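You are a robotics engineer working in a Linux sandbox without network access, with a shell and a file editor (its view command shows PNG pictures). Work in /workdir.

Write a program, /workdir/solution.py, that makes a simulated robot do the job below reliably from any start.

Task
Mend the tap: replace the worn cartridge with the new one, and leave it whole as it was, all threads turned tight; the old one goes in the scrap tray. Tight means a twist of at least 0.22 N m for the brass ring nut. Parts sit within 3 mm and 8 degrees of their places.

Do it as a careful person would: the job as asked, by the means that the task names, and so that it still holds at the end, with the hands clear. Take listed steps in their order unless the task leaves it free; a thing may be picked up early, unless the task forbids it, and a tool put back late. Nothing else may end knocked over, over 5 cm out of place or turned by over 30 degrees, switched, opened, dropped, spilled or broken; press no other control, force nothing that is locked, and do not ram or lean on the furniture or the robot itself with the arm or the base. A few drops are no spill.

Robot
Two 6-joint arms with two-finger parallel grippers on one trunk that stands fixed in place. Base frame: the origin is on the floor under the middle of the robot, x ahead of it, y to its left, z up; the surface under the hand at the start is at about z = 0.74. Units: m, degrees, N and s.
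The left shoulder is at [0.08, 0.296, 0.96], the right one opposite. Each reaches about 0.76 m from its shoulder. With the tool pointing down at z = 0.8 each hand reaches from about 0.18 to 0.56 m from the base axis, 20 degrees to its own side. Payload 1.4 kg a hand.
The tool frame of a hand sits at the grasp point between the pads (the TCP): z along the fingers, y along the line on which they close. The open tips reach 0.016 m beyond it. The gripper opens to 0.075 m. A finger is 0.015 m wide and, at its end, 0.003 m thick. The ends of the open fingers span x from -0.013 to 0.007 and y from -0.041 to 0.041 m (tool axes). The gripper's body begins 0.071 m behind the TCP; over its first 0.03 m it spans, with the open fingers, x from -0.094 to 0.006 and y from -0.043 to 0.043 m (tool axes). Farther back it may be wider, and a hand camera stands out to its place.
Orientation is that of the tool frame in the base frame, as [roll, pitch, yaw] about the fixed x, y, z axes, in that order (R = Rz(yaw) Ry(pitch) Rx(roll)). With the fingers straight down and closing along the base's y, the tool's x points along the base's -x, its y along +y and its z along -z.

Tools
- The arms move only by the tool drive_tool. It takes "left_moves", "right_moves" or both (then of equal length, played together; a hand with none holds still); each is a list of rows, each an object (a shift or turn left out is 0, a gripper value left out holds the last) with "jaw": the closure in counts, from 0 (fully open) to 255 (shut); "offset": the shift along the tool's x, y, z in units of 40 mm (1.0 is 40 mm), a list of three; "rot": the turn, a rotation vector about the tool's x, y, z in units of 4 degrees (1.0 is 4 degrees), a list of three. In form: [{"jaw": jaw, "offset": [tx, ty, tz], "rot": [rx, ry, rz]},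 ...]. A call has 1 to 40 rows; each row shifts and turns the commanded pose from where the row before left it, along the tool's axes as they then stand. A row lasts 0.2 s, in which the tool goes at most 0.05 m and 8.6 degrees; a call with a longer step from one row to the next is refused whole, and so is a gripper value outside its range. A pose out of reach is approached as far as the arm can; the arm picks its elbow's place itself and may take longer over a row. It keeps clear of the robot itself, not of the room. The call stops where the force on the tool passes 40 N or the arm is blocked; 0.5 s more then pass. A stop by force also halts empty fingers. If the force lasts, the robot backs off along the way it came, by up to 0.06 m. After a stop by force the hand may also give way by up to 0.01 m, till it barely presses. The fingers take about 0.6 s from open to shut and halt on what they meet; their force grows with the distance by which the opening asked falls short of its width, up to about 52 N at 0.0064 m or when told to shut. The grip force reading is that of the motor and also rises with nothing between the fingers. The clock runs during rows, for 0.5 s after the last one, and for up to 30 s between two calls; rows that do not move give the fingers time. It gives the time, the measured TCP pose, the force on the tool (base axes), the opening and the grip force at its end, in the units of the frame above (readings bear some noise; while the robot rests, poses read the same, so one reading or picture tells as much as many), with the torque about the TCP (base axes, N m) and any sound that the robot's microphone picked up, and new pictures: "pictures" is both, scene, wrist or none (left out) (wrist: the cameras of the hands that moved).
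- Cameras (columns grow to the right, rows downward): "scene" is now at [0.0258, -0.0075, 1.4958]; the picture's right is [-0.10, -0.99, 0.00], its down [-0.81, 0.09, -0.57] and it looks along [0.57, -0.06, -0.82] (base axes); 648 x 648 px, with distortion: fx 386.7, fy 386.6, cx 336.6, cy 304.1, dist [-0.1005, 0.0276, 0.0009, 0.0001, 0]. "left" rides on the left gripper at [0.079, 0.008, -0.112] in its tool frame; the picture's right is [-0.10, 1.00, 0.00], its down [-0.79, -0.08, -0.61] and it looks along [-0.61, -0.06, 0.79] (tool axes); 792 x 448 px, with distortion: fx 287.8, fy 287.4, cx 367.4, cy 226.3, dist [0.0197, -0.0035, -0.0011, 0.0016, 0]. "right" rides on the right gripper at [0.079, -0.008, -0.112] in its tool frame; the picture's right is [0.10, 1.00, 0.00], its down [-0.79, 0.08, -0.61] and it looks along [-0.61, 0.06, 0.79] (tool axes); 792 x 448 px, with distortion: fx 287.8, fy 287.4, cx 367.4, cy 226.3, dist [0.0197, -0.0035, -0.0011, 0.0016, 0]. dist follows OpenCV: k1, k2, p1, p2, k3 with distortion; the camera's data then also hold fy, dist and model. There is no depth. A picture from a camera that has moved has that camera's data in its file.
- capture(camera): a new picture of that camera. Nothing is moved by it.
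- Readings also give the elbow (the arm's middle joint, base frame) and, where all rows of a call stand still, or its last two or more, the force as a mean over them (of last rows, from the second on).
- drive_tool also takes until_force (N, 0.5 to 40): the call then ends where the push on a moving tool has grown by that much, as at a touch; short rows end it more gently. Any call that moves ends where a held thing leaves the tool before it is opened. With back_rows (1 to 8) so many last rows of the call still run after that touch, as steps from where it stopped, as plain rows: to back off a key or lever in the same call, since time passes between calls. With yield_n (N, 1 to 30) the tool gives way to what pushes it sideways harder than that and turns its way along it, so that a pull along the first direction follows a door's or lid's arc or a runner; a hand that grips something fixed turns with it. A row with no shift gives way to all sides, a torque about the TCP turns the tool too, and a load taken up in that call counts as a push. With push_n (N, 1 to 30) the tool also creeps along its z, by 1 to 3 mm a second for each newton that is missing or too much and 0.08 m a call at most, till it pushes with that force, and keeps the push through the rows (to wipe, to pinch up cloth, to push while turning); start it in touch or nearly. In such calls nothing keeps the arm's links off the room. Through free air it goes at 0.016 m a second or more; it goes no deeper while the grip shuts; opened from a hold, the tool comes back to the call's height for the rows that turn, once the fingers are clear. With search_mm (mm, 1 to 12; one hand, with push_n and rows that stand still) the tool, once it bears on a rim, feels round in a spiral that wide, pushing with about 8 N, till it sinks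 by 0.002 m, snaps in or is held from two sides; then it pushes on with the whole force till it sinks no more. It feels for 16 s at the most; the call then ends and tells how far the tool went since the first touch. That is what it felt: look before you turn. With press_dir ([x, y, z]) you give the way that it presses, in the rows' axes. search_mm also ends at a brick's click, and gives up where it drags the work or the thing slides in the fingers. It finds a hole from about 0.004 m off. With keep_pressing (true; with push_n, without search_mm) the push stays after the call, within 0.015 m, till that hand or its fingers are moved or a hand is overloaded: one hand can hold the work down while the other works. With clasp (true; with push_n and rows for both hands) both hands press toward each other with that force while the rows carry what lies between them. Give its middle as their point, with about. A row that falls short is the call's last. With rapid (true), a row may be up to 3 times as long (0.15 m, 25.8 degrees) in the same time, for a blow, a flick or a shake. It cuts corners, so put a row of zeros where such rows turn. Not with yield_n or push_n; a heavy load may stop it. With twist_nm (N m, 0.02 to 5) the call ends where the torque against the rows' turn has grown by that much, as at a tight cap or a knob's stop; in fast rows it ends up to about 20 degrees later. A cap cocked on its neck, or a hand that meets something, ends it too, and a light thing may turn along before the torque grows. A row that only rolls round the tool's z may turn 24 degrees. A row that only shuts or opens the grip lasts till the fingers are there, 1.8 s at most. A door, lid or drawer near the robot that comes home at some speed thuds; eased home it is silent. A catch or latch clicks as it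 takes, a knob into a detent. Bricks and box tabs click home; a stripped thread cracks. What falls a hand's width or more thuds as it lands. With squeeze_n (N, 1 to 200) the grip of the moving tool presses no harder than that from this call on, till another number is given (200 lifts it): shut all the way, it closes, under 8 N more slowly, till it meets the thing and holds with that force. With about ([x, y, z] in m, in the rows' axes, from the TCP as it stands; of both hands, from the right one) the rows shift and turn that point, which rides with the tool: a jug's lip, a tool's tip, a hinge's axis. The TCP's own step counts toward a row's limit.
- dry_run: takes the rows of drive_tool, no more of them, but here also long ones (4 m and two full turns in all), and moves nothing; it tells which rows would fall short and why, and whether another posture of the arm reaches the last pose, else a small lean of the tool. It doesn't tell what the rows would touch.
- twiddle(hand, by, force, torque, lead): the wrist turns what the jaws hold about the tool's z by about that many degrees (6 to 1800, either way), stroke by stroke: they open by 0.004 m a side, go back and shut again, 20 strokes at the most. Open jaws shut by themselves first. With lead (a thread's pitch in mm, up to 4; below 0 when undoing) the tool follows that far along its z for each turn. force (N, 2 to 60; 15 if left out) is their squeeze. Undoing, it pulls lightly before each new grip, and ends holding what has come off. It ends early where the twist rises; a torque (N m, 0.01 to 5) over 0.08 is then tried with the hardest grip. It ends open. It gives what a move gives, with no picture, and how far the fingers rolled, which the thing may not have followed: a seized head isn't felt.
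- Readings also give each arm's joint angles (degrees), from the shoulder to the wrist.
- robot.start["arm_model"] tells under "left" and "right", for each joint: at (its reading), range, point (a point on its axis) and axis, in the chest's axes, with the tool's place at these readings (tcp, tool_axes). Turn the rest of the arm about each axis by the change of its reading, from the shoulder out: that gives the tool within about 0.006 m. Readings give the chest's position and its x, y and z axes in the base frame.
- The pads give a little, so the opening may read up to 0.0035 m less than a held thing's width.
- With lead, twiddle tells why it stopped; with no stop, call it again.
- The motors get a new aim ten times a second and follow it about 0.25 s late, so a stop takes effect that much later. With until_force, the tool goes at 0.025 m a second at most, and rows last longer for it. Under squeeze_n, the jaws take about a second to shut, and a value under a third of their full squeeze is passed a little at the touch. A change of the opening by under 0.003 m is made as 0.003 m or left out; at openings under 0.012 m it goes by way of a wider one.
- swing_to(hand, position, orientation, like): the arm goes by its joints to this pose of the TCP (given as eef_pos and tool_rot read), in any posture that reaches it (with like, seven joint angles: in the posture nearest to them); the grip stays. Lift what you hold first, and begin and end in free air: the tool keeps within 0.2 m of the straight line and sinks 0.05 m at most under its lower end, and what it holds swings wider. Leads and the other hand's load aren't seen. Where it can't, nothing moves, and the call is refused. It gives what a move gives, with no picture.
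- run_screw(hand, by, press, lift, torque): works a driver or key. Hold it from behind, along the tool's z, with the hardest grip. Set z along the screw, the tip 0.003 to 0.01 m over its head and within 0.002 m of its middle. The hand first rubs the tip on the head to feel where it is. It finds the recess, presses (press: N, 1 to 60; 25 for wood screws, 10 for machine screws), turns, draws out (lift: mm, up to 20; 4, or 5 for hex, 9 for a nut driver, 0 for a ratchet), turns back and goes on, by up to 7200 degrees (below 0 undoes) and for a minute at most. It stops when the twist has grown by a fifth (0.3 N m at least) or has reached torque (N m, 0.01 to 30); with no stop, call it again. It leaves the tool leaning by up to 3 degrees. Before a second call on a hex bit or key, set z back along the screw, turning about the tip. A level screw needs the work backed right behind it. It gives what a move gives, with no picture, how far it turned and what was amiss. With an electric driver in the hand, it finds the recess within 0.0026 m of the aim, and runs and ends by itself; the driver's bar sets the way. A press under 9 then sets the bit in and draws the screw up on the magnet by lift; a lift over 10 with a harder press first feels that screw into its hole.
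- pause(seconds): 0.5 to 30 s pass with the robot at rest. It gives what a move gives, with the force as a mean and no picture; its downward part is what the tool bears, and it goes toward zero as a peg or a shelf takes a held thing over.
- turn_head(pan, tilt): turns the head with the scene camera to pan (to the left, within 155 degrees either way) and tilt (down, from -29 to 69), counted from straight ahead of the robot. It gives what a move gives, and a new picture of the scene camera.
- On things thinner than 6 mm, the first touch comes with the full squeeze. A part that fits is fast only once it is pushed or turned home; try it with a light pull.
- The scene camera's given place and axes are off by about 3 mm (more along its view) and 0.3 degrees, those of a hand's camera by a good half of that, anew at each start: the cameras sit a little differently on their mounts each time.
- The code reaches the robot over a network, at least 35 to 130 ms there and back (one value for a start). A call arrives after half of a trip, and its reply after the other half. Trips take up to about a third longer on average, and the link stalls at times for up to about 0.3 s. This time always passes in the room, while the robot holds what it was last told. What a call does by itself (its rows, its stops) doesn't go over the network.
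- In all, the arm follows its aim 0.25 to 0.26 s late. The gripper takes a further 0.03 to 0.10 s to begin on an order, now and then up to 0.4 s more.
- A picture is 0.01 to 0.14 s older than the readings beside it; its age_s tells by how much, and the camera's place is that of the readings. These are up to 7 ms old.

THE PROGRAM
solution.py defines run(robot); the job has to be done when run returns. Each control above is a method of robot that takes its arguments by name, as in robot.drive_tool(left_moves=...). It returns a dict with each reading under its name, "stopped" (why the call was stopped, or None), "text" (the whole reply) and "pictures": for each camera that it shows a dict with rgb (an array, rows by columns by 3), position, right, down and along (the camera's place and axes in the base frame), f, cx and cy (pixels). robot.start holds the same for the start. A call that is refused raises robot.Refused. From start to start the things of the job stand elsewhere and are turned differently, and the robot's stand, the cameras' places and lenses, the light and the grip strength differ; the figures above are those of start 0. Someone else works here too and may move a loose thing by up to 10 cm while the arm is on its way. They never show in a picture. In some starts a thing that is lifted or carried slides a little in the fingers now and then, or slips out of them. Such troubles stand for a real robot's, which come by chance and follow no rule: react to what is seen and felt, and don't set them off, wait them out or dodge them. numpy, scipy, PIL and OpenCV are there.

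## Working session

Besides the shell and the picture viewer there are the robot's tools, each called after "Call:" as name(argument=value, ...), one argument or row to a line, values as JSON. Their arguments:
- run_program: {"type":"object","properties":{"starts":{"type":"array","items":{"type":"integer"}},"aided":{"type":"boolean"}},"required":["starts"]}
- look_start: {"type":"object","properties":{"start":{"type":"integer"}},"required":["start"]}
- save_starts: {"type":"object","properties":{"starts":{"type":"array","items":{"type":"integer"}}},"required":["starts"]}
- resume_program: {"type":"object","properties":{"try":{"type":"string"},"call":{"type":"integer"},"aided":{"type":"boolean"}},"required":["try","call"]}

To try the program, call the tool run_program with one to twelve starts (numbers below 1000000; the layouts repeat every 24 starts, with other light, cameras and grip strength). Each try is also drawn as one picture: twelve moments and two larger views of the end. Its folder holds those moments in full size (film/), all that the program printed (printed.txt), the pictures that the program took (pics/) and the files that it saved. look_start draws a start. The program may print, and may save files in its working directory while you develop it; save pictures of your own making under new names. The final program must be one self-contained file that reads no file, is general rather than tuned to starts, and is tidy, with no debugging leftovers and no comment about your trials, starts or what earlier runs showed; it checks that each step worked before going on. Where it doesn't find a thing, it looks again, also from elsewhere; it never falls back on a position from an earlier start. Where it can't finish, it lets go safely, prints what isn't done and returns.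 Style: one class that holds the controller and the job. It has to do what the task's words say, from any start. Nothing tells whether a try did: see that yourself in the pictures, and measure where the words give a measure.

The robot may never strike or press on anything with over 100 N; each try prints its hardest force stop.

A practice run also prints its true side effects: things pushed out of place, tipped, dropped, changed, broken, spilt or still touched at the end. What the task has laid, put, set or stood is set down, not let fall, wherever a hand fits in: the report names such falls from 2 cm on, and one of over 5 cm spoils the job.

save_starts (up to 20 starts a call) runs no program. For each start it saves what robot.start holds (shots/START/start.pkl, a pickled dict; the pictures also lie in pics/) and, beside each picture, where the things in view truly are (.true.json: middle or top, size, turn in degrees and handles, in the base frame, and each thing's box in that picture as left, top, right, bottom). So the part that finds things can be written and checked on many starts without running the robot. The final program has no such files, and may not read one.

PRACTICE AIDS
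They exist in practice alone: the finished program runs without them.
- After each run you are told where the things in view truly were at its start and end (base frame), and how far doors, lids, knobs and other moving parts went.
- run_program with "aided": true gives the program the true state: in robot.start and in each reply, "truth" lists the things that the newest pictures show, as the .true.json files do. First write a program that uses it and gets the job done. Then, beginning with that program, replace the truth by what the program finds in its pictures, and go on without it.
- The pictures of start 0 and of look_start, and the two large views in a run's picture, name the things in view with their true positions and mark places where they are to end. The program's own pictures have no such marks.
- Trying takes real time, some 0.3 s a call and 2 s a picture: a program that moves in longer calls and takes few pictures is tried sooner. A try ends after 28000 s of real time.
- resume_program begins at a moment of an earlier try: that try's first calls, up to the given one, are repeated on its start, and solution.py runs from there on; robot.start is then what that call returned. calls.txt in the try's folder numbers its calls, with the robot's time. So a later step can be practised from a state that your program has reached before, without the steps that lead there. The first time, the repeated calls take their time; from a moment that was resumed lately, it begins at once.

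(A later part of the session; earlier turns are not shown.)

```bash
cd /workdir/src; cat e_look.py z_dbg.py lib.py
```

```text
    # ------------------------------------------------------------ looking

    def snap(self, arm):
        """A view from the arm's camera, without the hand itself."""
        picture = self.robot.capture(camera=arm.name)["pictures"][arm.name]
        place, axes = camera_of(picture)
        R = axes @ arm.mount[1].T
        self.track(arm, place - R @ arm.mount[0], R)
        view = make_view(picture, *self.camera(arm))
        p, R = self.tool(arm)
        for points in hand_solids(arm.opening):
            blank(view, p + points @ R.T)
        return view

    def sway(self, arm, p):
        """How a thing at p seems to move in the arm's pictures, per unit of each of the arm's errors."""
        place, axes = self.camera(arm)
        columns = []
        for step in np.diag(ERROR_SPREAD * 1e-3):
            there, turned = self.camera(arm, arm.errors + step)
            back = axes @ turned.T
            columns.append(difference(place + back @ (p - there), back, p, np.eye(3)) / step.sum())
        return np.transpose(columns)

    def learn(self, arm, view, sway, spread, result):
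        """Kalman update of the arm's errors from a fit whose prior covariance was spread."""
        gain = arm.doubt @ sway.T @ np.linalg.inv(spread)
        arm.errors = arm.errors + gain @ result.x
        arm.doubt = arm.doubt - gain @ (spread - result.doubt) @ gain.T
        view.p, view.R = self.camera(arm)

    def sight_tap(self, arm, view):
        """Correct what is known of the arm by the tap's plate, which never moves; tells if it showed."""
        tap = self.tap
        p, R = tap.p, spin(Z, tap.yaw)
        doubt = arm.doubt
        for _ in range(1 if arm.calibrated else 2):
            arm.doubt, sway = doubt, self.sway(arm, p)
            spread = sway @ doubt @ sway.T + model_error(view, tap, p)
            pixels = 3 * np.sqrt(spread[X, X] + spread[Y, Y]) * view.focal[0] / length(p - view.p)
            yaws = [0] if arm.calibrated else np.arange(-12, 13, 4)
            start = difference(*match(view, tap.shape, p, R, yaws, pixels + 6), p, R)
            result = fit(view, tap.shape, p, R, spread, start, reaches_for(pixels / 2))
            if result.hits < 35 or result.share < 0.5 or result.x @ np.linalg.solve(spread, result.x) > 60:
                return False
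            self.learn(arm, view, sway, spread, result)
        arm.calibrated = True
        return True

    def sight_thing(self, view, item, near, radius, arm=None):
        """Find a thing that stands on the table, and note its pose; tells if it showed.

        It is looked for within a radius of a place or, with no radius, about its noted pose.
        """
        free = np.diag([0.02, 0.02, 0, 0, 0, 10]) ** 2
        yaws = np.arange(0, item.period or 1, 10) if radius else [item.yaw]
        best = None
        for p in patches(view, item, near, radius) if radius else [near]:
            size = item.radius * view.focal[0] / length(p - view.p)
            p, R = match(view, item.shape, p, np.eye(3), yaws, 0.6 * size + 2)
            sway = self.sway(arm, p) if arm else None
            spread = free + model_error(view, item, p) + (sway @ arm.doubt @ sway.T if arm else 1e-8 * np.eye(6))
            result = fit(view, item.shape, p, R, spread, reaches=reaches_for(size / 6))
            score = result.share ** 2 * np.sqrt(result.hits)
            if result.share > (0.55 if arm else 0.35) and result.hits >= size / 2 + 3 and (not best or score > best[0]):
                best = score, nudged(p, R, free @ np.linalg.solve(spread, result.x)), sway, spread, result
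        if not best:
            return False
        _, (item.p, R), sway, spread, result = best
        if item is self.new and not result.keyed:
            self.guess_key(view)
        else:
            item.yaw = bearing(R[:, X])
        if arm:
            self.learn(arm, view, sway, spread, result)
        return True

    def guess_key(self, view):
        """Where the new cartridge's key doesn't show, it must point away from the views that missed it."""
        self.key_missed = self.key_missed[-2:] + [bearing(view.p - self.new.p)]
        if abs(wrap(self.new.yaw - self.key_missed[-1])) < 65:
            self.new.yaw = HEADINGS[np.argmax(abs(wrap(HEADINGS - self.key_missed)).min(1)), 0]

    def sight_held(self, arm, view):
        """Measure how the held part sits in the fingers, starting from how it was taken; tells if it showed."""
        part = arm.part
        place, axes = self.tool(arm)
        p, R = place + axes @ arm.taken[0], axes @ arm.taken[1]
        frame = np.kron(np.eye(2), axes)
        spread = frame @ np.diag([3 * MM, 1 * MM, 3 * MM, 0.3, 0.7, 3.0]) ** 2 @ frame.T
        result = fit(view, part.shape, p, R, spread, difference(*self.held_pose(arm), p, R), reaches_for(8))
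        found = result.share > 0.45 and result.hits >= 15
        if found:
            p, R = nudged(p, R, result.x)
            arm.hold = axes.T @ (p - place), axes.T @ R
        p, R = self.held_pose(arm)
        for box in boxes(part):
            blank(view, p + box @ R.T)
        return found and (result.keyed or part is not self.new)

    def height_over_seat(self, part):
        """How far a part on the tap stands above its seat; infinite if it doesn't show there."""
        view = self.snap(self.main)
        self.sight_tap(self.main, view)
        if part is self.new:
            view.floor = TABLE + part.rim
        p, yaw = self.seat(part)
        spread = np.diag([0.3 * MM, 0.3 * MM, 5 * MM, 0.2, 0.2, 4]) ** 2
        result = fit(view, part.shape, p, spin(Z, yaw), spread, reaches=reaches_for(8))
        return result.x[Z] if result.share > 0.35 and (result.keyed or part is not self.new) else np.inf

    def look(self, arm):
        """Take a picture near the tap; tells if both the plate and any held part showed."""
        view = self.snap(arm)
        held = not arm.part or self.sight_held(arm, view)
        return self.sight_tap(arm, view) and held

    def go_to_see(self, arm, target, distance, turn=0.0):
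        """Bring a place into the clear part of the arm's picture, the hand turned so far on the wrist."""
        distances = distance + np.arange(0, 0.21, 0.04)[:, None, None]
        R = pointing(HEADINGS, TILTS)
        p = target - apply(R, arm.mount[0] + distances[..., None] * (spin(Y, -19) @ UP))
        q = self.joints(arm, p, R)
        room = self.clearance(self.hand_points(arm, OPEN), p, R)
        costs = (5 * distances + 0.02 * TILTS + 0.02 * abs(wrap(HEADINGS - q[..., 0] - turn))
                 + IMPOSSIBLE * ((slack(q) < 1) | (room < 0.045)))
        if costs.min() > IMPOSSIBLE:
            return False
        self.travel(arm, q[np.unravel_index(np.argmin(costs), costs.shape)])
        return True

    def calibrate(self, arm, views):
        """Learn the arm's errors from so many views of the tap's plate."""
        for turn in (0, -55, 55, -25, 25):
            if views and self.go_to_see(arm, self.tap.p, 0.32, turn):
                views -= self.sight_tap(arm, self.snap(arm))
        return views == 0

    # ------------------------------------------------------------ the survey

    def scene_views(self):
        """Views of the head camera with the arms out of the way, from one head pose after another."""
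        self.withdraw()
        pan = self.robot.start["head pan, tilt"][0]
        for turn, tilt in ((0, 54), (-35, 50), (35, 50), (-70, 45), (70, 45), (0, 68), (0, 35)):
            reply = self.robot.turn_head(pan=float(np.clip(pan + turn, -150, 150)), tilt=tilt)
            yield make_view(reply["pictures"]["scene"])

    def sight_spout(self, view):
        """The plate looks alike from both ends; the spout, a bar with table beside it, tells its front."""
        lines = SPOUT + np.array([(0, 0, 0), (0, 0.03, 0), (0, -0.03, 0)])[:, None]
        shown = []
        for turn in (0, 180):
            bare = sample(tone(view, "table"), project(view, self.tap.p + lines @ spin(Z, self.tap.yaw + turn).T))
            shown.append(np.mean((1 - bare[0]) * bare[1:].max(0)))
        self.tap.yaw += 180 * np.argmax(shown)
        return max(shown) > min(shown) + 0.3

    def survey(self):
        """Find the tap, the tray and the new cartridge, and map the table."""
        missing = [self.tap, self.tray, self.new]
        mapped = None
        for view in self.scene_views():
            for item in list(missing):
                found = self.sight_thing(view, item, np.array([0.3, 0, TABLE]), 0.75)
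                if found and (item is not self.tap or self.sight_spout(view)):
                    missing = [other for other in missing if other is not item]
                    mapped = view if item is self.tap else mapped
            if not missing:
                break
        if missing:
            raise RuntimeError(f"the {missing[0].name} is nowhere to be seen")
        for part in (self.lever, self.dome, self.nut, self.worn):
            self.note_seated(part)
        self.map_table(mapped)
        self.main = min(self.arms, key=lambda arm: length((self.tap.p - arm.base)[:2]))

    def map_table(self, view):
        """Note the free spots on the table, and as clutter whatever else stands on it."""
        grid = table_grid(self.tap.p, 0.8, CELL)
        pixels = project(view, grid)
        bare = ndimage.binary_closing(sample(tone(view, "table"), pixels) > 0.5, iterations=2)
        labels, _ = ndimage.label(bare)
        bare = labels == np.argmax(np.bincount(labels[bare]))
        self.spots = grid[::3, ::3][ndimage.distance_transform_edt(bare)[::3, ::3] * CELL > 0.05]
        for item in self.things():
            for box in boxes(item):
                blank(view, item.p + box @ spin(Z, item.yaw).T, margin=6)
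        for arm in self.arms:
            for link in arm_solids(arm.base, arm.motor):
                blank(view, link)
        edge = cv2.convexHull(np.argwhere(bare)[:, ::-1].astype(np.int32))
        top = ndimage.binary_erosion(cv2.fillConvexPoly(np.zeros(bare.shape, np.uint8), edge, 1), iterations=3)
        labels, count = ndimage.label(ndimage.binary_opening(top & ~bare & (sample(view.open, pixels) > 0)))
        if count:
            # A thing can be no taller than the stretch of table that it hides allows.
            near, far, _, _ = ndimage.extrema(length((grid - view.p)[..., :2]), labels, np.arange(count + 1))
            heights = 1.3 * (view.p[Z] - TABLE) * (1 - near / far)
            aside, nearest = ndimage.distance_transform_edt(labels == 0, CELL, return_indices=True)
            self.clutter = Record(corner=grid[0, 0], aside=aside, top=heights[labels[tuple(nearest)]])


# ======== development wrapper ========
import pickle, time, traceback, os, builtins, copy
np.set_printoptions(precision=1, suppress=True, linewidth=220)
_log = open('log.txt', 'w')
def log(*a):
    s=' '.join(map(str,a))
    import re
    s=re.sub(r' +',' ',s).replace('[ ','[').replace(' ]',']')
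    _log.write('  '*D.depth+s+'\n'); _log.flush()
D = Record(depth=0, calls=0, t=0, truth=[], pics=0, looks=[], job=None, fits=[], moves=[])
class Proxy:
    def __init__(s, r): s.r=r; s.start=r.start
    def __getattr__(s, n):
        f=getattr(s.r,n)
        if not callable(f) or isinstance(f,type): return f
        def g(**k):
            o=f(**k); D.calls+=1; D.t=o.get('time_s',D.t)
            if o.get('pictures'): D.truth=o.get('truth',[]); D.pics+=1
            ex=[l for l in o['text'].split('\n') if l and not l.startswith(('time_s','left_','right_','chest','head','taken')) and 'stops so far' not in l and 'joints allow' not in l]
            if ex: log('!!',D.calls,[e[:150] for e in ex])
            return o
        return g
TN={'lever':'tap lever','dome':'chrome dome','ring nut':'brass ring nut','worn cartridge':'worn cartridge','new cartridge':'new cartridge','scrap tray':'scrap tray','tap':'chrome dome'}
def truth(item):
    L=[t for t in D.truth if t['name']==TN.get(item.name) and 'centre' in t]
    if not L: return None
    t=L[0]; p=np.array(t['centre']); yaw=t['yaw']; p[2]=t['foot_top_z'][0]
    if item.name=='lever': p=p-spin(Z,yaw)@[0.0325,0,0]
    if 'cartridge' in item.name: yaw-=90; p=p-spin(Z,yaw)@[0.001,0,0]
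    if item.name=='tap': p[2]=TABLE
    return p,yaw,t.get('tilt')
def cmp(item,p,R):
    t=truth(item)
    if t is None: return ''
    off=getattr(D,'off',np.zeros(3))
    return f'ERR {(p-off-t[0])*1e3} yaw {wrap(bearing(R[:,0])-t[1]) if item.period else 0:.1f} tilt {np.degrees(np.arccos(min(R[2,2],1))):.1f}/{t[2]}'
def state(job,arm):
    p,R=job.tool(arm); o=job.tap.p if job.tap.p is not None else 0
    lead=np.degrees(job.jacobian(arm).T@-arm.wrench/STIFFNESS)
    return f'#{D.calls} t{D.t} {arm.name[0]} p{(p-o)*1e3} h{job.heading(arm):.0f} tl{-np.degrees(np.arcsin(R[2,0])):.1f},{np.degrees(np.arcsin(R[2,1])):.1f} w{arm.opening*1e3:.1f} F{arm.wrench[:3]} Tz{arm.wrench[5]:.2f} lead{arm.aim-arm.motor}'
def nm(a): return a.name if isinstance(a,Record) and hasattr(a,'name') else (f'{a:.3g}' if isinstance(a,float) else '' if isinstance(a,(np.ndarray,Record)) or callable(a) or isinstance(a,list) else str(a))
_fit=fit
def fit(*a,**k):
    r=_fit(*a,**k); D.fits.append(r); return r
def hook(name,enter):
    f=getattr(TapMender,name)
    def g(self,*a,**k):
        head=name+'('+','.join(x for x in map(nm,a) if x)+')'
        if name in ('take_off','scrap','put_on','recover') and D.depth==0:
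            pickle.dump(({k:v for k,v in self.__dict__.items() if k!='robot' and not callable(v)},getattr(D,'off',0)),open(f'state_{D.calls}.pkl','wb'))
        if enter: log('>',head,f'#{D.calls} t{D.t}'); D.depth+=1
        arm=next((x for x in a if isinstance(x,Record) and hasattr(x,'aim')),self.main)
        if name.startswith('sight_') and name!='sight_spout':
            D.fits=[]; item=a[1] if name=='sight_thing' else None
            if name=='sight_thing' and len(a)<5: arm=None
            D.looks.append(dict(kind=name,pic=D.pics,arm=copy.deepcopy(arm),item=copy.deepcopy(item),tap=copy.deepcopy(self.tap),truth=D.truth,args=a[2:4] if item else None,off=getattr(D,'off',0)))
        try: r=f(self,*a,**k)
        finally:
            if enter: D.depth-=1
        fs=[(x.hits,round(float(x.share),2)) for x in D.fits]
        if name=='sight_tap': log(head,'pic',D.pics,r,fs,'x',D.fits[-1].x*[1e3,1e3,1e3,1,1,1],'p',(self.tool(arm)[0]-self.tap.p)*1e3, *(['off',arm.errors[OFFSETS],'t',arm.errors[SHIFT]*1e3,'m',arm.errors[MOUNT]*[1e3,1e3,1e3,1,1,1]] if D.pics%10==0 or D.pics<6 else []))
        elif name=='sight_thing':
            it=a[1]
            if it.name=='tap' and r and truth(it): D.off=it.p-truth(it)[0]
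            log(head,'pic',D.pics,r,fs,*([(it.p-self.tap.p)*1e3,f'{it.yaw:.0f}',cmp(it,it.p,spin(Z,it.yaw))] if r else []))
        elif name=='sight_held':
            D.held=arm if r else None
            log(head,'pic',D.pics,r,fs,'hold',arm.hold[0]*1e3,'x',D.fits[-1].x*[1e3,1e3,1e3,1,1,1],cmp(arm.part,*self.held_pose(arm)))
        elif name=='look':
            if arm.part: log(' held at',(self.held_pose(arm)[0]-self.tap.p)*1e3,cmp(arm.part,*self.held_pose(arm)))
        elif not enter: log(head,'' if r is None else f'{r*1e3:.1f} {fs}' if name=='height_over_seat' else r,state(self,arm))
        return r
    setattr(TapMender,name,g)
for n in ('take_off','scrap','put_on','pick','park','offer','align','set_down','find','calibrate','recover','press_on_top'): hook(n,True)
for n in ('travel','settle','sink','push','grasp','release','wind','rise','sight_tap','sight_thing','sight_held','look','is_bare','tighten','wiggle','height_over_seat'): hook(n,False)
_send=TapMender.send
def send(self,arm,aims,*a,**k):
    q0=arm.motor; n=len(aims)
    try: _send(self,arm,aims,*a,**k)
    finally: D.moves.append((D.calls,arm.name,q0,arm.motor,arm.aim,arm.wrench,n,bool(arm.stopped),arm.part.name if arm.part else None))
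TapMender.send=send
def print(*a):
    log('PRINT',*a); builtins.print(f'#{D.calls}',*a)
RESUME=None
def run(robot):
    if RESUME:
        job=TapMender.__new__(TapMender); job.__dict__,D.off=pickle.load(open(RESUME[0],'rb')); job.robot=Proxy(robot); D.calls=int(RESUME[0].split('_')[-1][:-4])
        job.robot.start=dict(pickle.load(open('/workdir/shots/%d/start.pkl'%RESUME[2],'rb')))
        fresh=TapMender(job.robot)
        for k,v in fresh.__dict__.items(): job.__dict__.setdefault(k,v)
        for a,b in zip([job.tap,job.tray,*job.parts],[fresh.tap,fresh.tray,*fresh.parts]): a.__dict__.update({k:v for k,v in b.__dict__.items() if k not in ('p','yaw','where')})
        steps=job.steps; job.steps=lambda: steps()[2+RESUME[1]:]
        if len(RESUME)>3: job.recover()
    else: job=TapMender(Proxy(robot))
    try: job.mend()
    except Exception: log(traceback.format_exc()); print('FAILED',traceback.format_exc()[-300:])
    pickle.dump((D.looks,D.moves),open('looks.pkl','wb'))
import pickle, json, glob, time, os
for f in ('a_geom','b_shapes','c_vision'): exec(open(f'/workdir/src/{f}.py').read())
np.set_printoptions(precision=2,suppress=True,linewidth=200)
def loadpic(f):
    d=json.load(open(f+'.json')); d['rgb']=cv2.imread(f+'.png')[:,:,::-1].copy(); return d
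def draw(view,items,crop=None,zoom=3,size=None,rot=False,label=''):
    """items: (shape,p,R)"""
    im=view.rgb.astype(np.uint8).copy(); H,W=im.shape[:2]
    edge=cv2.morphologyEx(view.open,cv2.MORPH_GRADIENT,np.ones((2,2),np.uint8))>0
    im[edge]=(im[edge]*0.5+np.array([128,0,128])*0.9).astype(np.uint8)
    if crop is None: x0,y0,x1,y1=0,0,W,H
    else:
        c,h=crop; x0,y0=int(c[0]-h),int(c[1]-h); x1,y1=x0+2*int(h),y0+2*int(h)
    if size: zoom=size/(x1-x0)
    M=np.array([[zoom,0,-(x0-0.5)*zoom-0.5],[0,zoom,-(y0-0.5)*zoom-0.5]])
    im=cv2.warpAffine(im,M,(int(round((x1-x0)*zoom)),int(round((y1-y0)*zoom))),flags=cv2.INTER_CUBIC)
    f=lambda u: tuple(np.rint((M[:,:2]@u+M[:,2])*16).astype(int))
    for shape,p,R in items:
        for pc in outline(view,shape,p,R):
            off,ok=find_edges(view,pc,2)
            for u,n,o,k in zip(pc.pixels,pc.normals,off,ok):
                cv2.circle(im,f(u),20,(0,255,255) if k and abs(o)<1.2 else (255,60,60),-1,cv2.LINE_AA,4)
    if rot: im=im[::-1,::-1].copy()
    if label: cv2.putText(im,label,(3,12),0,0.42,(255,255,0),1)
    return im
def sheet(ims,cols,out='/tmp/m.png'):
    h=max(i.shape[0] for i in ims); w=max(i.shape[1] for i in ims)
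    S=np.zeros((h*((len(ims)+cols-1)//cols),w*cols,3),np.uint8)
    for k,i in enumerate(ims): S[k//cols*h:k//cols*h+i.shape[0],k%cols*w:k%cols*w+i.shape[1]]=i
    cv2.imwrite(out,S[:,:,::-1])
def tr(o,name):
    L=[t for t in o['truth'] if name in t['name'] and ('centre' in t or 'top' in t)]
    return (np.array(L[0].get('centre',L[0].get('top'))),L[0]['yaw']) if L else None
exec(''.join(open(f'/workdir/src/{f}.py').read() for f in ('d_control','e_look','f_job')))
TN={'lever':'tap lever','dome':'chrome dome','ring nut':'brass ring nut','worn cartridge':'worn cartridge','new cartridge':'new cartridge','scrap tray':'scrap tray','tap':'chrome dome'}
def truth_of(T,name):
    L=[t for t in T if t['name']==TN.get(name) and 'centre' in t]
    if not L: return None
    t=L[0]; p=np.array(t['centre']); yaw=t['yaw']; p[2]=t['foot_top_z'][0]
    if name=='lever': p=p-spin(Z,yaw)@[0.0325,0,0]
    if 'cartridge' in name: yaw-=90; p=p-spin(Z,yaw)@[0.001,0,0]
    return p,yaw,t.get('tilt')
def models():
    J=TapMender.__new__(TapMender)
    return {m.name:m for m in (tap_model(),tray_model(),lever_model(),dome_model(),nut_model(),cartridge_model("worn cartridge", "brown", keyed=False),cartridge_model("new cartridge", "blue", keyed=True))}
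class Run:
    def __init__(s,d):
        s.d=glob.glob('/workdir/runs/'+d)[0]; s.looks,s.moves=pickle.load(open(s.d+'/looks.pkl','rb'))
        s.files=sorted((f[:-4] for f in glob.glob(s.d+'/pics/*.png') if not os.path.basename(f).startswith('000')),key=lambda f:int(os.path.basename(f).split('_')[0]))
    def look(s,pic,kind=None): return [l for l in s.looks if l['pic']==pic and (kind is None or l['kind']==kind)][0]
    def view(s,l):
        J=TapMender.__new__(TapMender); arm=l['arm']; pic=loadpic(s.files[l['pic']-1])
        v=make_view(pic,*J.camera(arm)); p,R=J.tool(arm)
        for pts in hand_solids(arm.opening): blank(v,p+pts@R.T)
        return v
```

```bash
cd /workdir/src; sed -n 1,290p f_job.py
```

```text
    # ------------------------------------------------------------ picking and placing

    def seat(self, part):
        """Where a part's foot is on the tap, and the bearing of its lever arm or key there."""
        return self.tap.p + part.seat * UP, self.tap.yaw + (0 if part is self.lever else KEY_SLOT)

    def note_seated(self, part):
        part.p, part.yaw = self.seat(part)
        part.where = "tap"

    def tool_for(self, arm, foot, R):
        """The tool pose that gives the held part this pose."""
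        axes = R @ arm.hold[1].T
        return foot - axes @ arm.hold[0], axes

    def grasp(self, arm, part):
        """Shut the fingers on a part at its noted pose, and check that they hold it."""
        self.send(arm, [], opening=0, rest=1)
        if abs(arm.opening - part.width) > 3.5 * MM:
            self.send(arm, [], opening=self.gape(part))
            if part.where == "tap" and self.height_over_seat(part) == np.inf:
                part.where = "lost"
            raise RuntimeError(f"the fingers missed the {part.name}")
        p, R = self.tool(arm)
        arm.hold = arm.taken = R.T @ (part.p - p) * [1, 0, 1], R.T @ spin(Z, part.yaw)
        arm.part = part
        if part.where == "table":
            part.where, self.key_missed = "hand", []

    def release(self, arm, where):
        part = arm.part
        self.relax(arm)
        part.p, R = self.held_pose(arm)
        part.yaw, part.where, arm.part = bearing(R[:, X]), where, None
        self.send(arm, [], opening=self.gape(part))
        if where == "tap":
            self.note_seated(part)
        else:
            part.p[Z] = TABLE

    def lose(self, arm):
        part, arm.part = arm.part, None
        if part.where == "hand":
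            part.p, part.where = np.r_[self.tool(arm)[0][:2], TABLE], "lost"
        raise RuntimeError(f"the {part.name} slipped out of the fingers")

    def find(self, arm, item):
        """Find a thing again from where the hand is, else from elsewhere, else with the head camera."""
        def seen(radius):
            view = self.snap(arm)
            if arm.part:
                self.sight_held(arm, view)
            return self.sight_thing(view, item, item.p, radius, arm)

        if seen(0.13):
            return
        for turn in (0, 60, -60):
            if self.go_to_see(arm, item.p, 0.3, turn) and seen(0.22):
                return
        if not any(self.sight_thing(view, item, self.tap.p, 0.8) for view in self.scene_views()):
            raise RuntimeError(f"the {item.name} is nowhere to be seen")

    def hover(self, arm, foot, part, heading, tilt, height=0.075, opening=None):
        """Travel to where the hand is above the pose in which it holds a part standing at foot."""
        self.travel(arm, self.reach(arm, foot + (part.grip + height) * UP, pointing(heading, tilt)), opening)

    def pick(self, arm, part, onward):
        """Take a part from the table; onward() gives the cost of each grip for what is to follow.

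        Tells whether it was taken, which it isn't if, seen from near by, no grip suits.
        """
        for looks in range(5):
            costs = self.grip_costs(arm, part, part.p) + onward()
            heading, tilt = self.cheapest(costs)
            p, R = self.tool(arm)
            above = length((p - part.p)[:2]) < 0.025 and length(to_vector(R @ pointing(heading, tilt).T)) < 30
            if costs.min() > IMPOSSIBLE or looks == 4:
                return False
            if above and looks:
                break
            self.hover(arm, part.p, part, heading, tilt, opening=self.gape(part))
            self.find(arm, part)
        R = pointing(heading, tilt)
        grip = lambda: part.p + part.grip * UP - 1.5 * MM * R[:, X]
        self.settle(arm, grip() + (part.bulk[:, 4].max() - part.grip + 0.025) * UP, R, 3 * MM)
        expected = part.p
        if not self.sight_thing(self.snap(arm), part, part.p, 0, arm) or length(part.p - expected) > 0.01:
            self.rise(arm, 0.11)
            raise RuntimeError(f"the {part.name} is no longer where it was")
        self.settle(arm, grip(), R, 1.5 * MM)
        self.sight_thing(self.snap(arm), part, part.p, 0, arm)
        self.settle(arm, grip(), R)
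        try:
            self.grasp(arm, part)
        finally:
            self.rise(arm, part.grip + 0.075)
        self.sight_held(arm, self.snap(arm))
        return True

    def hold_costs(self, arm, foot):
        """How awkward it is to stand the held part at a place, for every heading; and its poses there."""
        upright = arm.hold[1][:, Z]
        tilt = np.degrees(np.arctan2(-upright[X], -upright[Z]))
        costs = self.grip_costs(arm, arm.part, foot)[:, np.argmin(abs(TILTS - tilt))]
        return costs, HEADINGS[:, 0] + bearing(pointing(0, tilt) @ arm.hold[1][:, X])

    def set_down(self, arm, foot, yaw, where="table"):
        """Lower the held part until what is beneath bears it, let go and lift the hand."""
        p, R = self.tool_for(arm, foot, spin(Z, yaw))
        self.settle(arm, p + 6 * MM * UP, R, 2 * MM, tries=3)
        if self.sink(arm, p - 20 * MM * UP, R):
            raise RuntimeError(f"nothing bears the {arm.part.name}")
        height = arm.part.grip + 0.075
        self.release(arm, where)
        self.rise(arm, height)

    def is_bare(self, arm, spot):
        view = self.snap(arm)
        self.sight_held(arm, view)
        pixels = project(view, table_grid(spot, 0.04, 4 * MM))
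        return sample(tone(view, "not table"), pixels).mean() < 0.06

    def park(self, arm, taker, facing=None):
        """Stand the held part on a free spot that suits the arm which will take it from there.

        With facing, the part's key is to point that way from the taker's line of reach.
        """
        for _ in range(5):
            spots = self.spots[self.distance(self.spots) > 0.06]
            reach = {a.name: length((spots - a.base)[:, :2]) for a in self.arms}
            effort = (abs(reach[arm.name] - 0.36) + abs(reach[taker.name] - 0.36)
                      + 3 * np.maximum(0.10 - self.distance(spots), 0))
            if taker is arm:
                effort += 0.7 * length(spots - self.tap.p) + 0.5 * np.maximum(0.6 - np.max(list(reach.values()), 0), 0)
            choices = []
            for index in np.argsort(effort)[:90:6]:
                costs, yaws = self.hold_costs(arm, spots[index])
                if facing is not None:
                    costs = costs + 0.03 * np.maximum(abs(wrap(yaws - bearing(spots[index] - taker.base) - facing)) - 20, 0)
                choices.append((costs.min() + 5 * effort[index], index, yaws[costs.argmin()]))
            cost, index, yaw = min(choices)
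            spot = spots[index]
            self.travel(arm, self.reach(arm, *self.tool_for(arm, spot + 0.075 * UP, spin(Z, yaw))))
            if self.is_bare(arm, spot):
                return self.set_down(arm, spot, yaw)
            self.spots = self.spots[length(self.spots - spot) > 0.05]
        raise RuntimeError(f"there is no free spot for the {arm.part.name}")

    def use(self, arm):
        """Get the other arm out of the way, and let this one learn its errors if it hasn't yet."""
        for other in self.arms:
            if other is not arm:
                self.go_home(other)
        if not arm.calibrated:
            self.calibrate(arm, 1)

    def fetch(self, part, takers, onward, facing=None):
        """Have one of these arms hold a part with a grip that suits onward(arm).

        Where none can, the part is first moved to a handier spot, by whichever arm gets at it.
        """
        for _ in range(5):
            best = lambda arm: (self.grip_costs(arm, part, part.p) + onward(arm)).min()
            taker = min(takers, key=best)
            if best(taker) < IMPOSSIBLE:
                self.use(taker)
                if self.pick(taker, part, lambda: onward(taker)):
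                    return taker
                continue
            taker = min(takers, key=lambda arm: onward(arm).min())
            mover = min(self.arms, key=lambda arm: self.grip_costs(arm, part, part.p).min() + 2 * (arm is not taker))
            self.use(mover)
            if self.pick(mover, part, lambda: self.turning_costs(mover, part, facing)):
                self.park(mover, taker, facing)
        raise RuntimeError(f"no grip suits the {part.name}")

    def turning_costs(self, arm, part, facing):
        """What each grip costs for standing a part down again with its key facing a given way."""
        if facing is None:
            return 0
        roll = abs(wrap(HEADINGS - part.yaw + facing))
        return 0.02 * np.maximum(roll - 70, 0) + 1.0 * (abs(np.sin(np.radians(HEADINGS - part.yaw))) > 0.8)

    # ------------------------------------------------------------ work on the tap

    def tap_costs(self, part):
        """What each grip costs for taking a part off the tap or putting it on, as it will point there."""
        foot, yaw = self.seat(part)
        costs = self.grip_costs(self.main, part, foot, lift=part.clear - part.seat)
        turn = np.radians(HEADINGS - yaw)
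        if part is self.lever:
            return costs + IMPOSSIBLE * ((abs(np.sin(turn)) > 0.6) | (np.cos(turn) < 0)) + abs(np.sin(turn))
        if part is self.new:
            return costs + IMPOSSIBLE * (np.cos(turn) > -0.7) + abs(np.sin(turn))
        if part is self.nut:
            ahead = abs(wrap(HEADINGS[:, 0] - bearing(foot - self.main.base))) < 90
            return costs + self.grip_costs(self.main, part, foot, lift=6 * MM)[ahead].max(0)
        return costs

    def onward_to_tap(self, part):
        """The same costs, counted by the grip on the part as it stands on the table."""
        costs = self.tap_costs(part)
        if not part.period:
            return costs.min(0)
        return np.roll(costs, round(wrap(part.yaw - self.seat(part)[1]) / 10), axis=0)

    def go_over_tap(self, p, R, opening=None):
        """Travel to a pose from which the tap is worked on, and look."""
        arm = self.main
        self.travel(arm, self.reach(arm, p, R), opening)
        self.look(arm)

    def servo(self, p, R, tolerance=1 * MM):
        """Bring the open hand to a pose at the tap, checking by the plate."""
        for _ in range(3):
            self.settle(self.main, p, R, tolerance)
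            if self.look(self.main) and length(self.tool(self.main)[0] - p) < 1.5 * tolerance:
                return
        if length(self.tool(self.main)[0] - p) > 5 * MM:
            raise RuntimeError("the hand can't be brought to the tap")

    def pull_off(self, part):
        """Take hold of a push-fitted part and pull, harder and harder, till it comes off."""
        arm = self.main
        R = pointing(*self.cheapest(self.tap_costs(part)))
        p = part.p + part.grip * UP - 1.5 * MM * R[:, X]
        self.go_over_tap(self.tap.p + (part.clear + 0.03) * UP, R, self.gape(part))
        self.servo(p, R)
        self.grasp(arm, part)
        self.look(arm)
        for newtons in (8, 12, 15, 18, 21, 24, 27, 31, 35, 39):
            self.push(arm, -newtons)
            if self.tool(arm)[0][Z] > p[Z] + 12 * MM:
                return self.lift_clear(p, R)
        self.release(arm, "tap")
        raise RuntimeError(f"the {part.name} doesn't come off")

    def lift_clear(self, p, R):
        """Lift the held part, now free, off the tap; p and R are the tool's pose at the seat."""
        arm = self.main
        arm.part.where = "hand"
        self.relax(arm)
        self.glide(arm, p + (arm.part.clear - arm.part.seat + 8 * MM) * UP, R, stride=0.012)
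        self.look(arm)

    def nut_pose(self, heading, tilt):
        R = pointing(heading, tilt)
        height = self.nut.seat + THREAD_PITCH * self.nut_undone / 360
        return self.tap.p + (height + self.nut.grip) * UP - 1.5 * MM * R[:, X], R

    def wind(self, start, end, tilt, turn=7.8, **options):
        """Turn the hand about the tap's axis from one heading to another."""
        arm = self.main
        path = [arm.q] + [self.reach(arm, *self.nut_pose(heading, tilt)) for heading in np.linspace(start, end, 30)[1:]]
        self.follow(arm, self.paced(arm, np.array(path), 0.01, turn), free=not arm.part, **options)

    def heading(self, arm):
        """The hand's heading, counted within half a turn of the arm's swing."""
        return arm.q[0] + wrap(bearing(self.tool(arm)[1][:, Y]) - 90 - arm.q[0])

    def stroke_ends(self):
        swing = bearing(self.tap.p - self.main.base)
        return swing - 95, swing + 95

    def grip_nut(self, heading):
        """Take hold of the nut on its thread with the hand at this heading; returns the hand's tilt."""
        arm, nut = self.main, self.nut
        tilt = self.cheapest(self.tap_costs(nut))[1]
        p, R = self.nut_pose(heading, tilt)
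        if length(self.tool(arm)[0] - p) > 0.015:
            self.go_over_tap(p + 0.06 * UP, R, OPEN)
            self.settle(arm, p, R, 2 * MM)
        else:
            self.wind(self.heading(arm), heading, tilt)
        self.look(arm)
        self.settle(arm, p, R, 1.5 * MM, tries=3)
        nut.p = self.tap.p + (p[Z] - TABLE - nut.grip) * UP
        self.grasp(arm, nut)
        return tilt

    def nut_lifts(self):
        """Pull lightly at the held nut and, if it is free of its thread, lift it off."""
        arm = self.main
        p, R = self.tool(arm)
        self.push(arm, -7)
        if self.tool(arm)[0][Z] < p[Z] + 4 * MM:
            return False
        self.nut_undone = THREAD_LENGTH
        self.lift_clear(p, R)
```

```bash
cd /workdir/src; sed -n 290,560p f_job.py
```

```text
        self.lift_clear(p, R)
        return True

    def unscrew(self):
        """Undo the ring nut stroke by stroke, till a light pull lifts it."""
        arm = self.main
        low, high = self.stroke_ends()
        for _ in range(12):
            self.wind(low, high, self.grip_nut(low))
            self.nut_undone = min(self.nut_undone + self.heading(arm) - low, THREAD_LENGTH)
            if self.nut_undone > THREAD_LENGTH / 2 and self.nut_lifts():
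                return
            self.release(arm, "tap")
        raise RuntimeError("the ring nut doesn't come off")

    def align(self, foot, R):
        """Bring the held part to a pose over the tap, by pictures of it and the plate together."""
        arm = self.main
        for _ in range(4):
            self.settle(arm, *self.tool_for(arm, foot, R), 0.7 * MM, tries=4)
            seen = self.look(arm)
            error = difference(*self.held_pose(arm), foot, R)
            if seen and length(error[:3] * [1, 1, 0.3]) < 0.9 * MM:
                break
        if not seen:
            raise RuntimeError(f"the {arm.part.name} can't be seen in the fingers")
        if length(error[:2]) > 4 * MM or length(error[3:5]) > 4:
            raise RuntimeError(f"this grip doesn't bring the {arm.part.name} over the tap")

    def wiggle(self, place, R):
        """Bear lightly on the held part, twist it to and fro, and lead it round a place in a spiral."""
        arm = self.main
        foot = np.r_[place[:2], self.held_pose(arm)[0][Z]]
        u = np.linspace(0, 1, 25)[1:]
        feet = foot + apply(spin(Z, 900 * u), np.outer(np.sin(np.pi * u), [2.5 * MM, 0, 0]))
        turns = spin(Z, (6 if arm.part.period else 10) * np.sin(6 * np.pi * u)) @ R
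        self.follow(arm, [self.reach(arm, *self.tool_for(arm, *pose)) for pose in zip(feet, turns)], free=False, load=4)

    def offer(self, part, depth):
        """Lower the held part onto the tap till its foot is at this height, feeling round if it stalls.

        Returns the tool's pose for the part on its seat.
        """
        arm = self.main
        foot, yaw = self.seat(part)
        if not part.period:
            costs, yaws = self.hold_costs(arm, foot + (part.clear - part.seat - 0.03) * UP)
            aside = abs(wrap(HEADINGS[:, 0] - self.stroke_ends()[1])) if part is self.nut else 0
            yaw = yaws[np.argmin(costs + 0.02 * aside)]
        self.go_over_tap(*self.tool_for(arm, self.tap.p + (part.clear + 0.015) * UP, spin(Z, yaw)))
        self.settle(arm, *self.tool_for(arm, self.tap.p + part.clear * UP, spin(Z, yaw)), 2 * MM)
        for ahead, aside, twist in ((0, 0, 0), (0, 0, 0), (1.5, 0, 4), (-1.5, 0, -4), (0, 1.5, 0), (0, -1.5, 0), (3, 0, 8), (-3, 0, -8)):
            place = self.tap.p + spin(Z, self.heading(arm)) @ [ahead * MM, aside * MM, 0]
            R = spin(Z, yaw + twist)
            self.align(place + (part.rim + 5 * MM) * UP, R)
            for wiggles in range(3):
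                if wiggles:
                    self.wiggle(place, R)
                if self.sink(arm, *self.tool_for(arm, place + depth * UP, R)):
                    return self.tool_for(arm, place + part.seat * UP, R)
            self.relax(arm)
        self.lift_clear(*self.tool_for(arm, foot, spin(Z, yaw)))
        raise RuntimeError(f"the {part.name} doesn't go on")

    def press(self):
        """Bear down harder and harder, till something snaps home."""
        arm = self.main
        for newtons in (10, 15, 19, 23, 27):
            if "snap" not in arm.heard:
                self.push(arm, newtons)

    def is_home(self, part):
        """The dome and the lever snap home; the cartridge, which doesn't, is judged by its height."""
        return "snap" in self.main.heard if part is not self.new else abs(self.height_over_seat(part)) < 2.5 * MM

    def push_on(self, part):
        """Fit the held part and press it down with the fingers that hold it."""
        arm = self.main
        arm.heard = ""
        p, R = self.offer(part, part.seat + 8 * MM)
        part.where = "tap"
        self.sink(arm, p, R)
        self.press()
        self.release(arm, "tap")

    def press_on_top(self, part):
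        """Press a part that sits on the tap home with the fingertips."""
        arm = self.main
        R = pointing(*self.cheapest(self.tap_costs(part)))
        p = self.seat(part)[0] + part.crown * UP - R @ [1.5 * MM, 0, FINGERTIP]
        self.rise(arm, part.clear + 0.03)
        self.send(arm, [], opening=part.hole)
        self.servo(p + 15 * MM * UP, R)
        self.sink(arm, p - 5 * MM * UP, R)
        self.press()
        if "snap" not in arm.heard:
            self.send(arm, [], rest=15, push_n=30)
        self.relax(arm)
        self.rise(arm, part.clear + 0.03)
        self.send(arm, [], opening=self.gape(part))

    def tighten(self):
        """Turn the held nut on by small steps; tells whether it got tight."""
        arm = self.main
        for _ in range(12):
            self.send(arm, [arm.aim + [0, 0, 0, 0, 0, 1.2]], rest=2)
            if arm.wrench[5] > TIGHT:
                return True
        return False

    def turn_down(self, tilt):
        """Give the held nut one stroke down its thread; tells whether it got tight."""
        arm = self.main
        start = self.heading(arm)
        self.wind(start, self.stroke_ends()[0], tilt, 7.8 if self.nut_undone > 350 else 4.5, twist_nm=0.25)
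        self.nut_undone = max(self.nut_undone - (start - self.heading(arm)), 0)
        return (arm.stopped or arm.wrench[5] > 0.2) and self.tighten()

    def start_nut(self):
        """Set the held ring nut on its thread and turn it till it has caught."""
        arm, nut = self.main, self.nut
        for _ in range(3):
            self.nut_undone = THREAD_LENGTH
            p, R = self.offer(nut, nut.seat + 10 * MM)
            self.wiggle(self.tap.p, R @ arm.hold[1])
            self.sink(arm, p - 5 * MM * UP, R)
            nut.where = "tap"
            self.turn_down(-np.degrees(np.arcsin(R[Z, X])))
            if not self.nut_lifts():
                return self.release(arm, "tap")
        raise RuntimeError("the ring nut doesn't catch its thread")

    def screw_down(self):
        """Turn the ring nut down its thread till it is tight; tells whether it then sits on its seat."""
        for _ in range(10):
            tilt = self.grip_nut(self.stroke_ends()[1])
            tight = self.turn_down(tilt)
            self.release(self.main, "tap")
            if tight:
                return self.nut_undone < 0.4 * THREAD_LENGTH and abs(self.height_over_seat(self.nut)) < 3 * MM
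        return False

    # ------------------------------------------------------------ the job

    def take_off(self, part):
        if part.where == "tap":
            self.unscrew() if part is self.nut else self.pull_off(part)
        if part.where == "hand" and part is not self.worn:
            self.park(self.main, self.main)

    def scrap(self, part):
        """Stand a part in the tray, passing it to the other arm by way of the table if need be."""
        def onward(arm):
            return self.grip_costs(arm, part, self.tray.p + self.tray.floor * UP).min(0)

        looked = False
        for _ in range(8):
            if part.where == "tray":
                return
            arm = next((arm for arm in self.arms if arm.part is part), None) or self.fetch(part, self.arms, onward)
            floor = self.tray.p + self.tray.floor * UP
            costs, yaws = self.hold_costs(arm, floor)
            if costs.min() > IMPOSSIBLE:
                self.park(arm, min(self.arms, key=lambda arm: onward(arm).min()))
                looked = False
            elif looked and length((self.held_pose(arm)[0] - floor)[:2]) < 0.03:
                self.set_down(arm, floor, yaws[costs.argmin()], "tray")
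            else:
                self.travel(arm, self.reach(arm, *self.tool_for(arm, floor + 0.09 * UP, spin(Z, yaws[costs.argmin()]))))
                self.find(arm, self.tray)
                looked = True
        raise RuntimeError("the hand doesn't get over the tray")

    def put_on(self, part):
        """Fit a part and make sure that it is home; one that isn't comes off again."""
        if part.where == "table":
            facing = {self.new.name: 180, self.lever.name: 0}.get(part.name)
            self.fetch(part, [self.main], lambda arm: self.onward_to_tap(part), facing)
        if part.where == "hand":
            self.start_nut() if part is self.nut else self.push_on(part)
        if part is self.nut:
            home = self.screw_down()
        elif not (home := self.is_home(part)):
            self.press_on_top(part)
            home = self.is_home(part)
        if not home:
            self.take_off(part)
            raise RuntimeError(f"the {part.name} didn't go home")
        self.rise(self.main, part.clear + 0.03)

    def recover(self):
        """After a setback: empty the hands, safely, and look for whatever was lost."""
        for arm in self.arms:
            if arm.part and arm.part.where == "tap":
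                self.release(arm, "tap")
            if not arm.part:
                self.send(arm, [], opening=max(arm.opening, 58 * MM))
            self.rise(arm, 0.17)
            if arm.part:
                self.park(arm, arm)
        for part in self.parts:
            if part.where == "lost":
                self.retrieve(part)

    def retrieve(self, part):
        arm = min(self.arms, key=lambda arm: length(self.tool(arm)[0] - part.p))
        self.find(arm, part)
        part.where = "table"

    def steps(self):
        """The job as a list of (name, method, arguments)."""
        steps = [("finding the things", self.survey), ("measuring the arm's errors", self.get_ready)]
        steps += [(f"taking the {part.name} off", self.take_off, part) for part in (self.lever, self.dome, self.nut, self.worn)]
        steps += [("scrapping the worn cartridge", self.scrap, self.worn)]
        steps += [(f"fitting the {part.name}", self.put_on, part) for part in (self.new, self.nut, self.dome, self.lever)]
        return steps + [("getting the hands clear", self.withdraw)]

    def get_ready(self):
        if not self.calibrate(self.main, 3):
            raise RuntimeError("the tap doesn't show in the hand's camera")

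    def withdraw(self):
        for arm in self.arms:
            self.go_home(arm)

    def attempt(self, name, method, *arguments):
        """Do one step, again after each setback; tells whether it got done."""
        for setbacks in range(PATIENCE):
            try:
                if setbacks:
                    self.recover()
                method(*arguments)
                return True
            except (RuntimeError, self.robot.Refused) as error:
                print(f"Setback while {name}: {error}")
        return False

    def mend(self):
        steps = self.steps()
        while steps and self.attempt(*steps[0]):
            steps.pop(0)
        if steps:
            for part in self.parts:
                part.where = "gone" if part.where == "lost" else part.where
            self.attempt("letting go", self.recover)
            self.attempt("getting the hands clear", self.withdraw)
            print("Not done: " + "; ".join(step[0] for step in steps[:-1] or steps))
        else:
            print("The tap is mended.")


def run(robot):
    TapMender(robot).mend()
```

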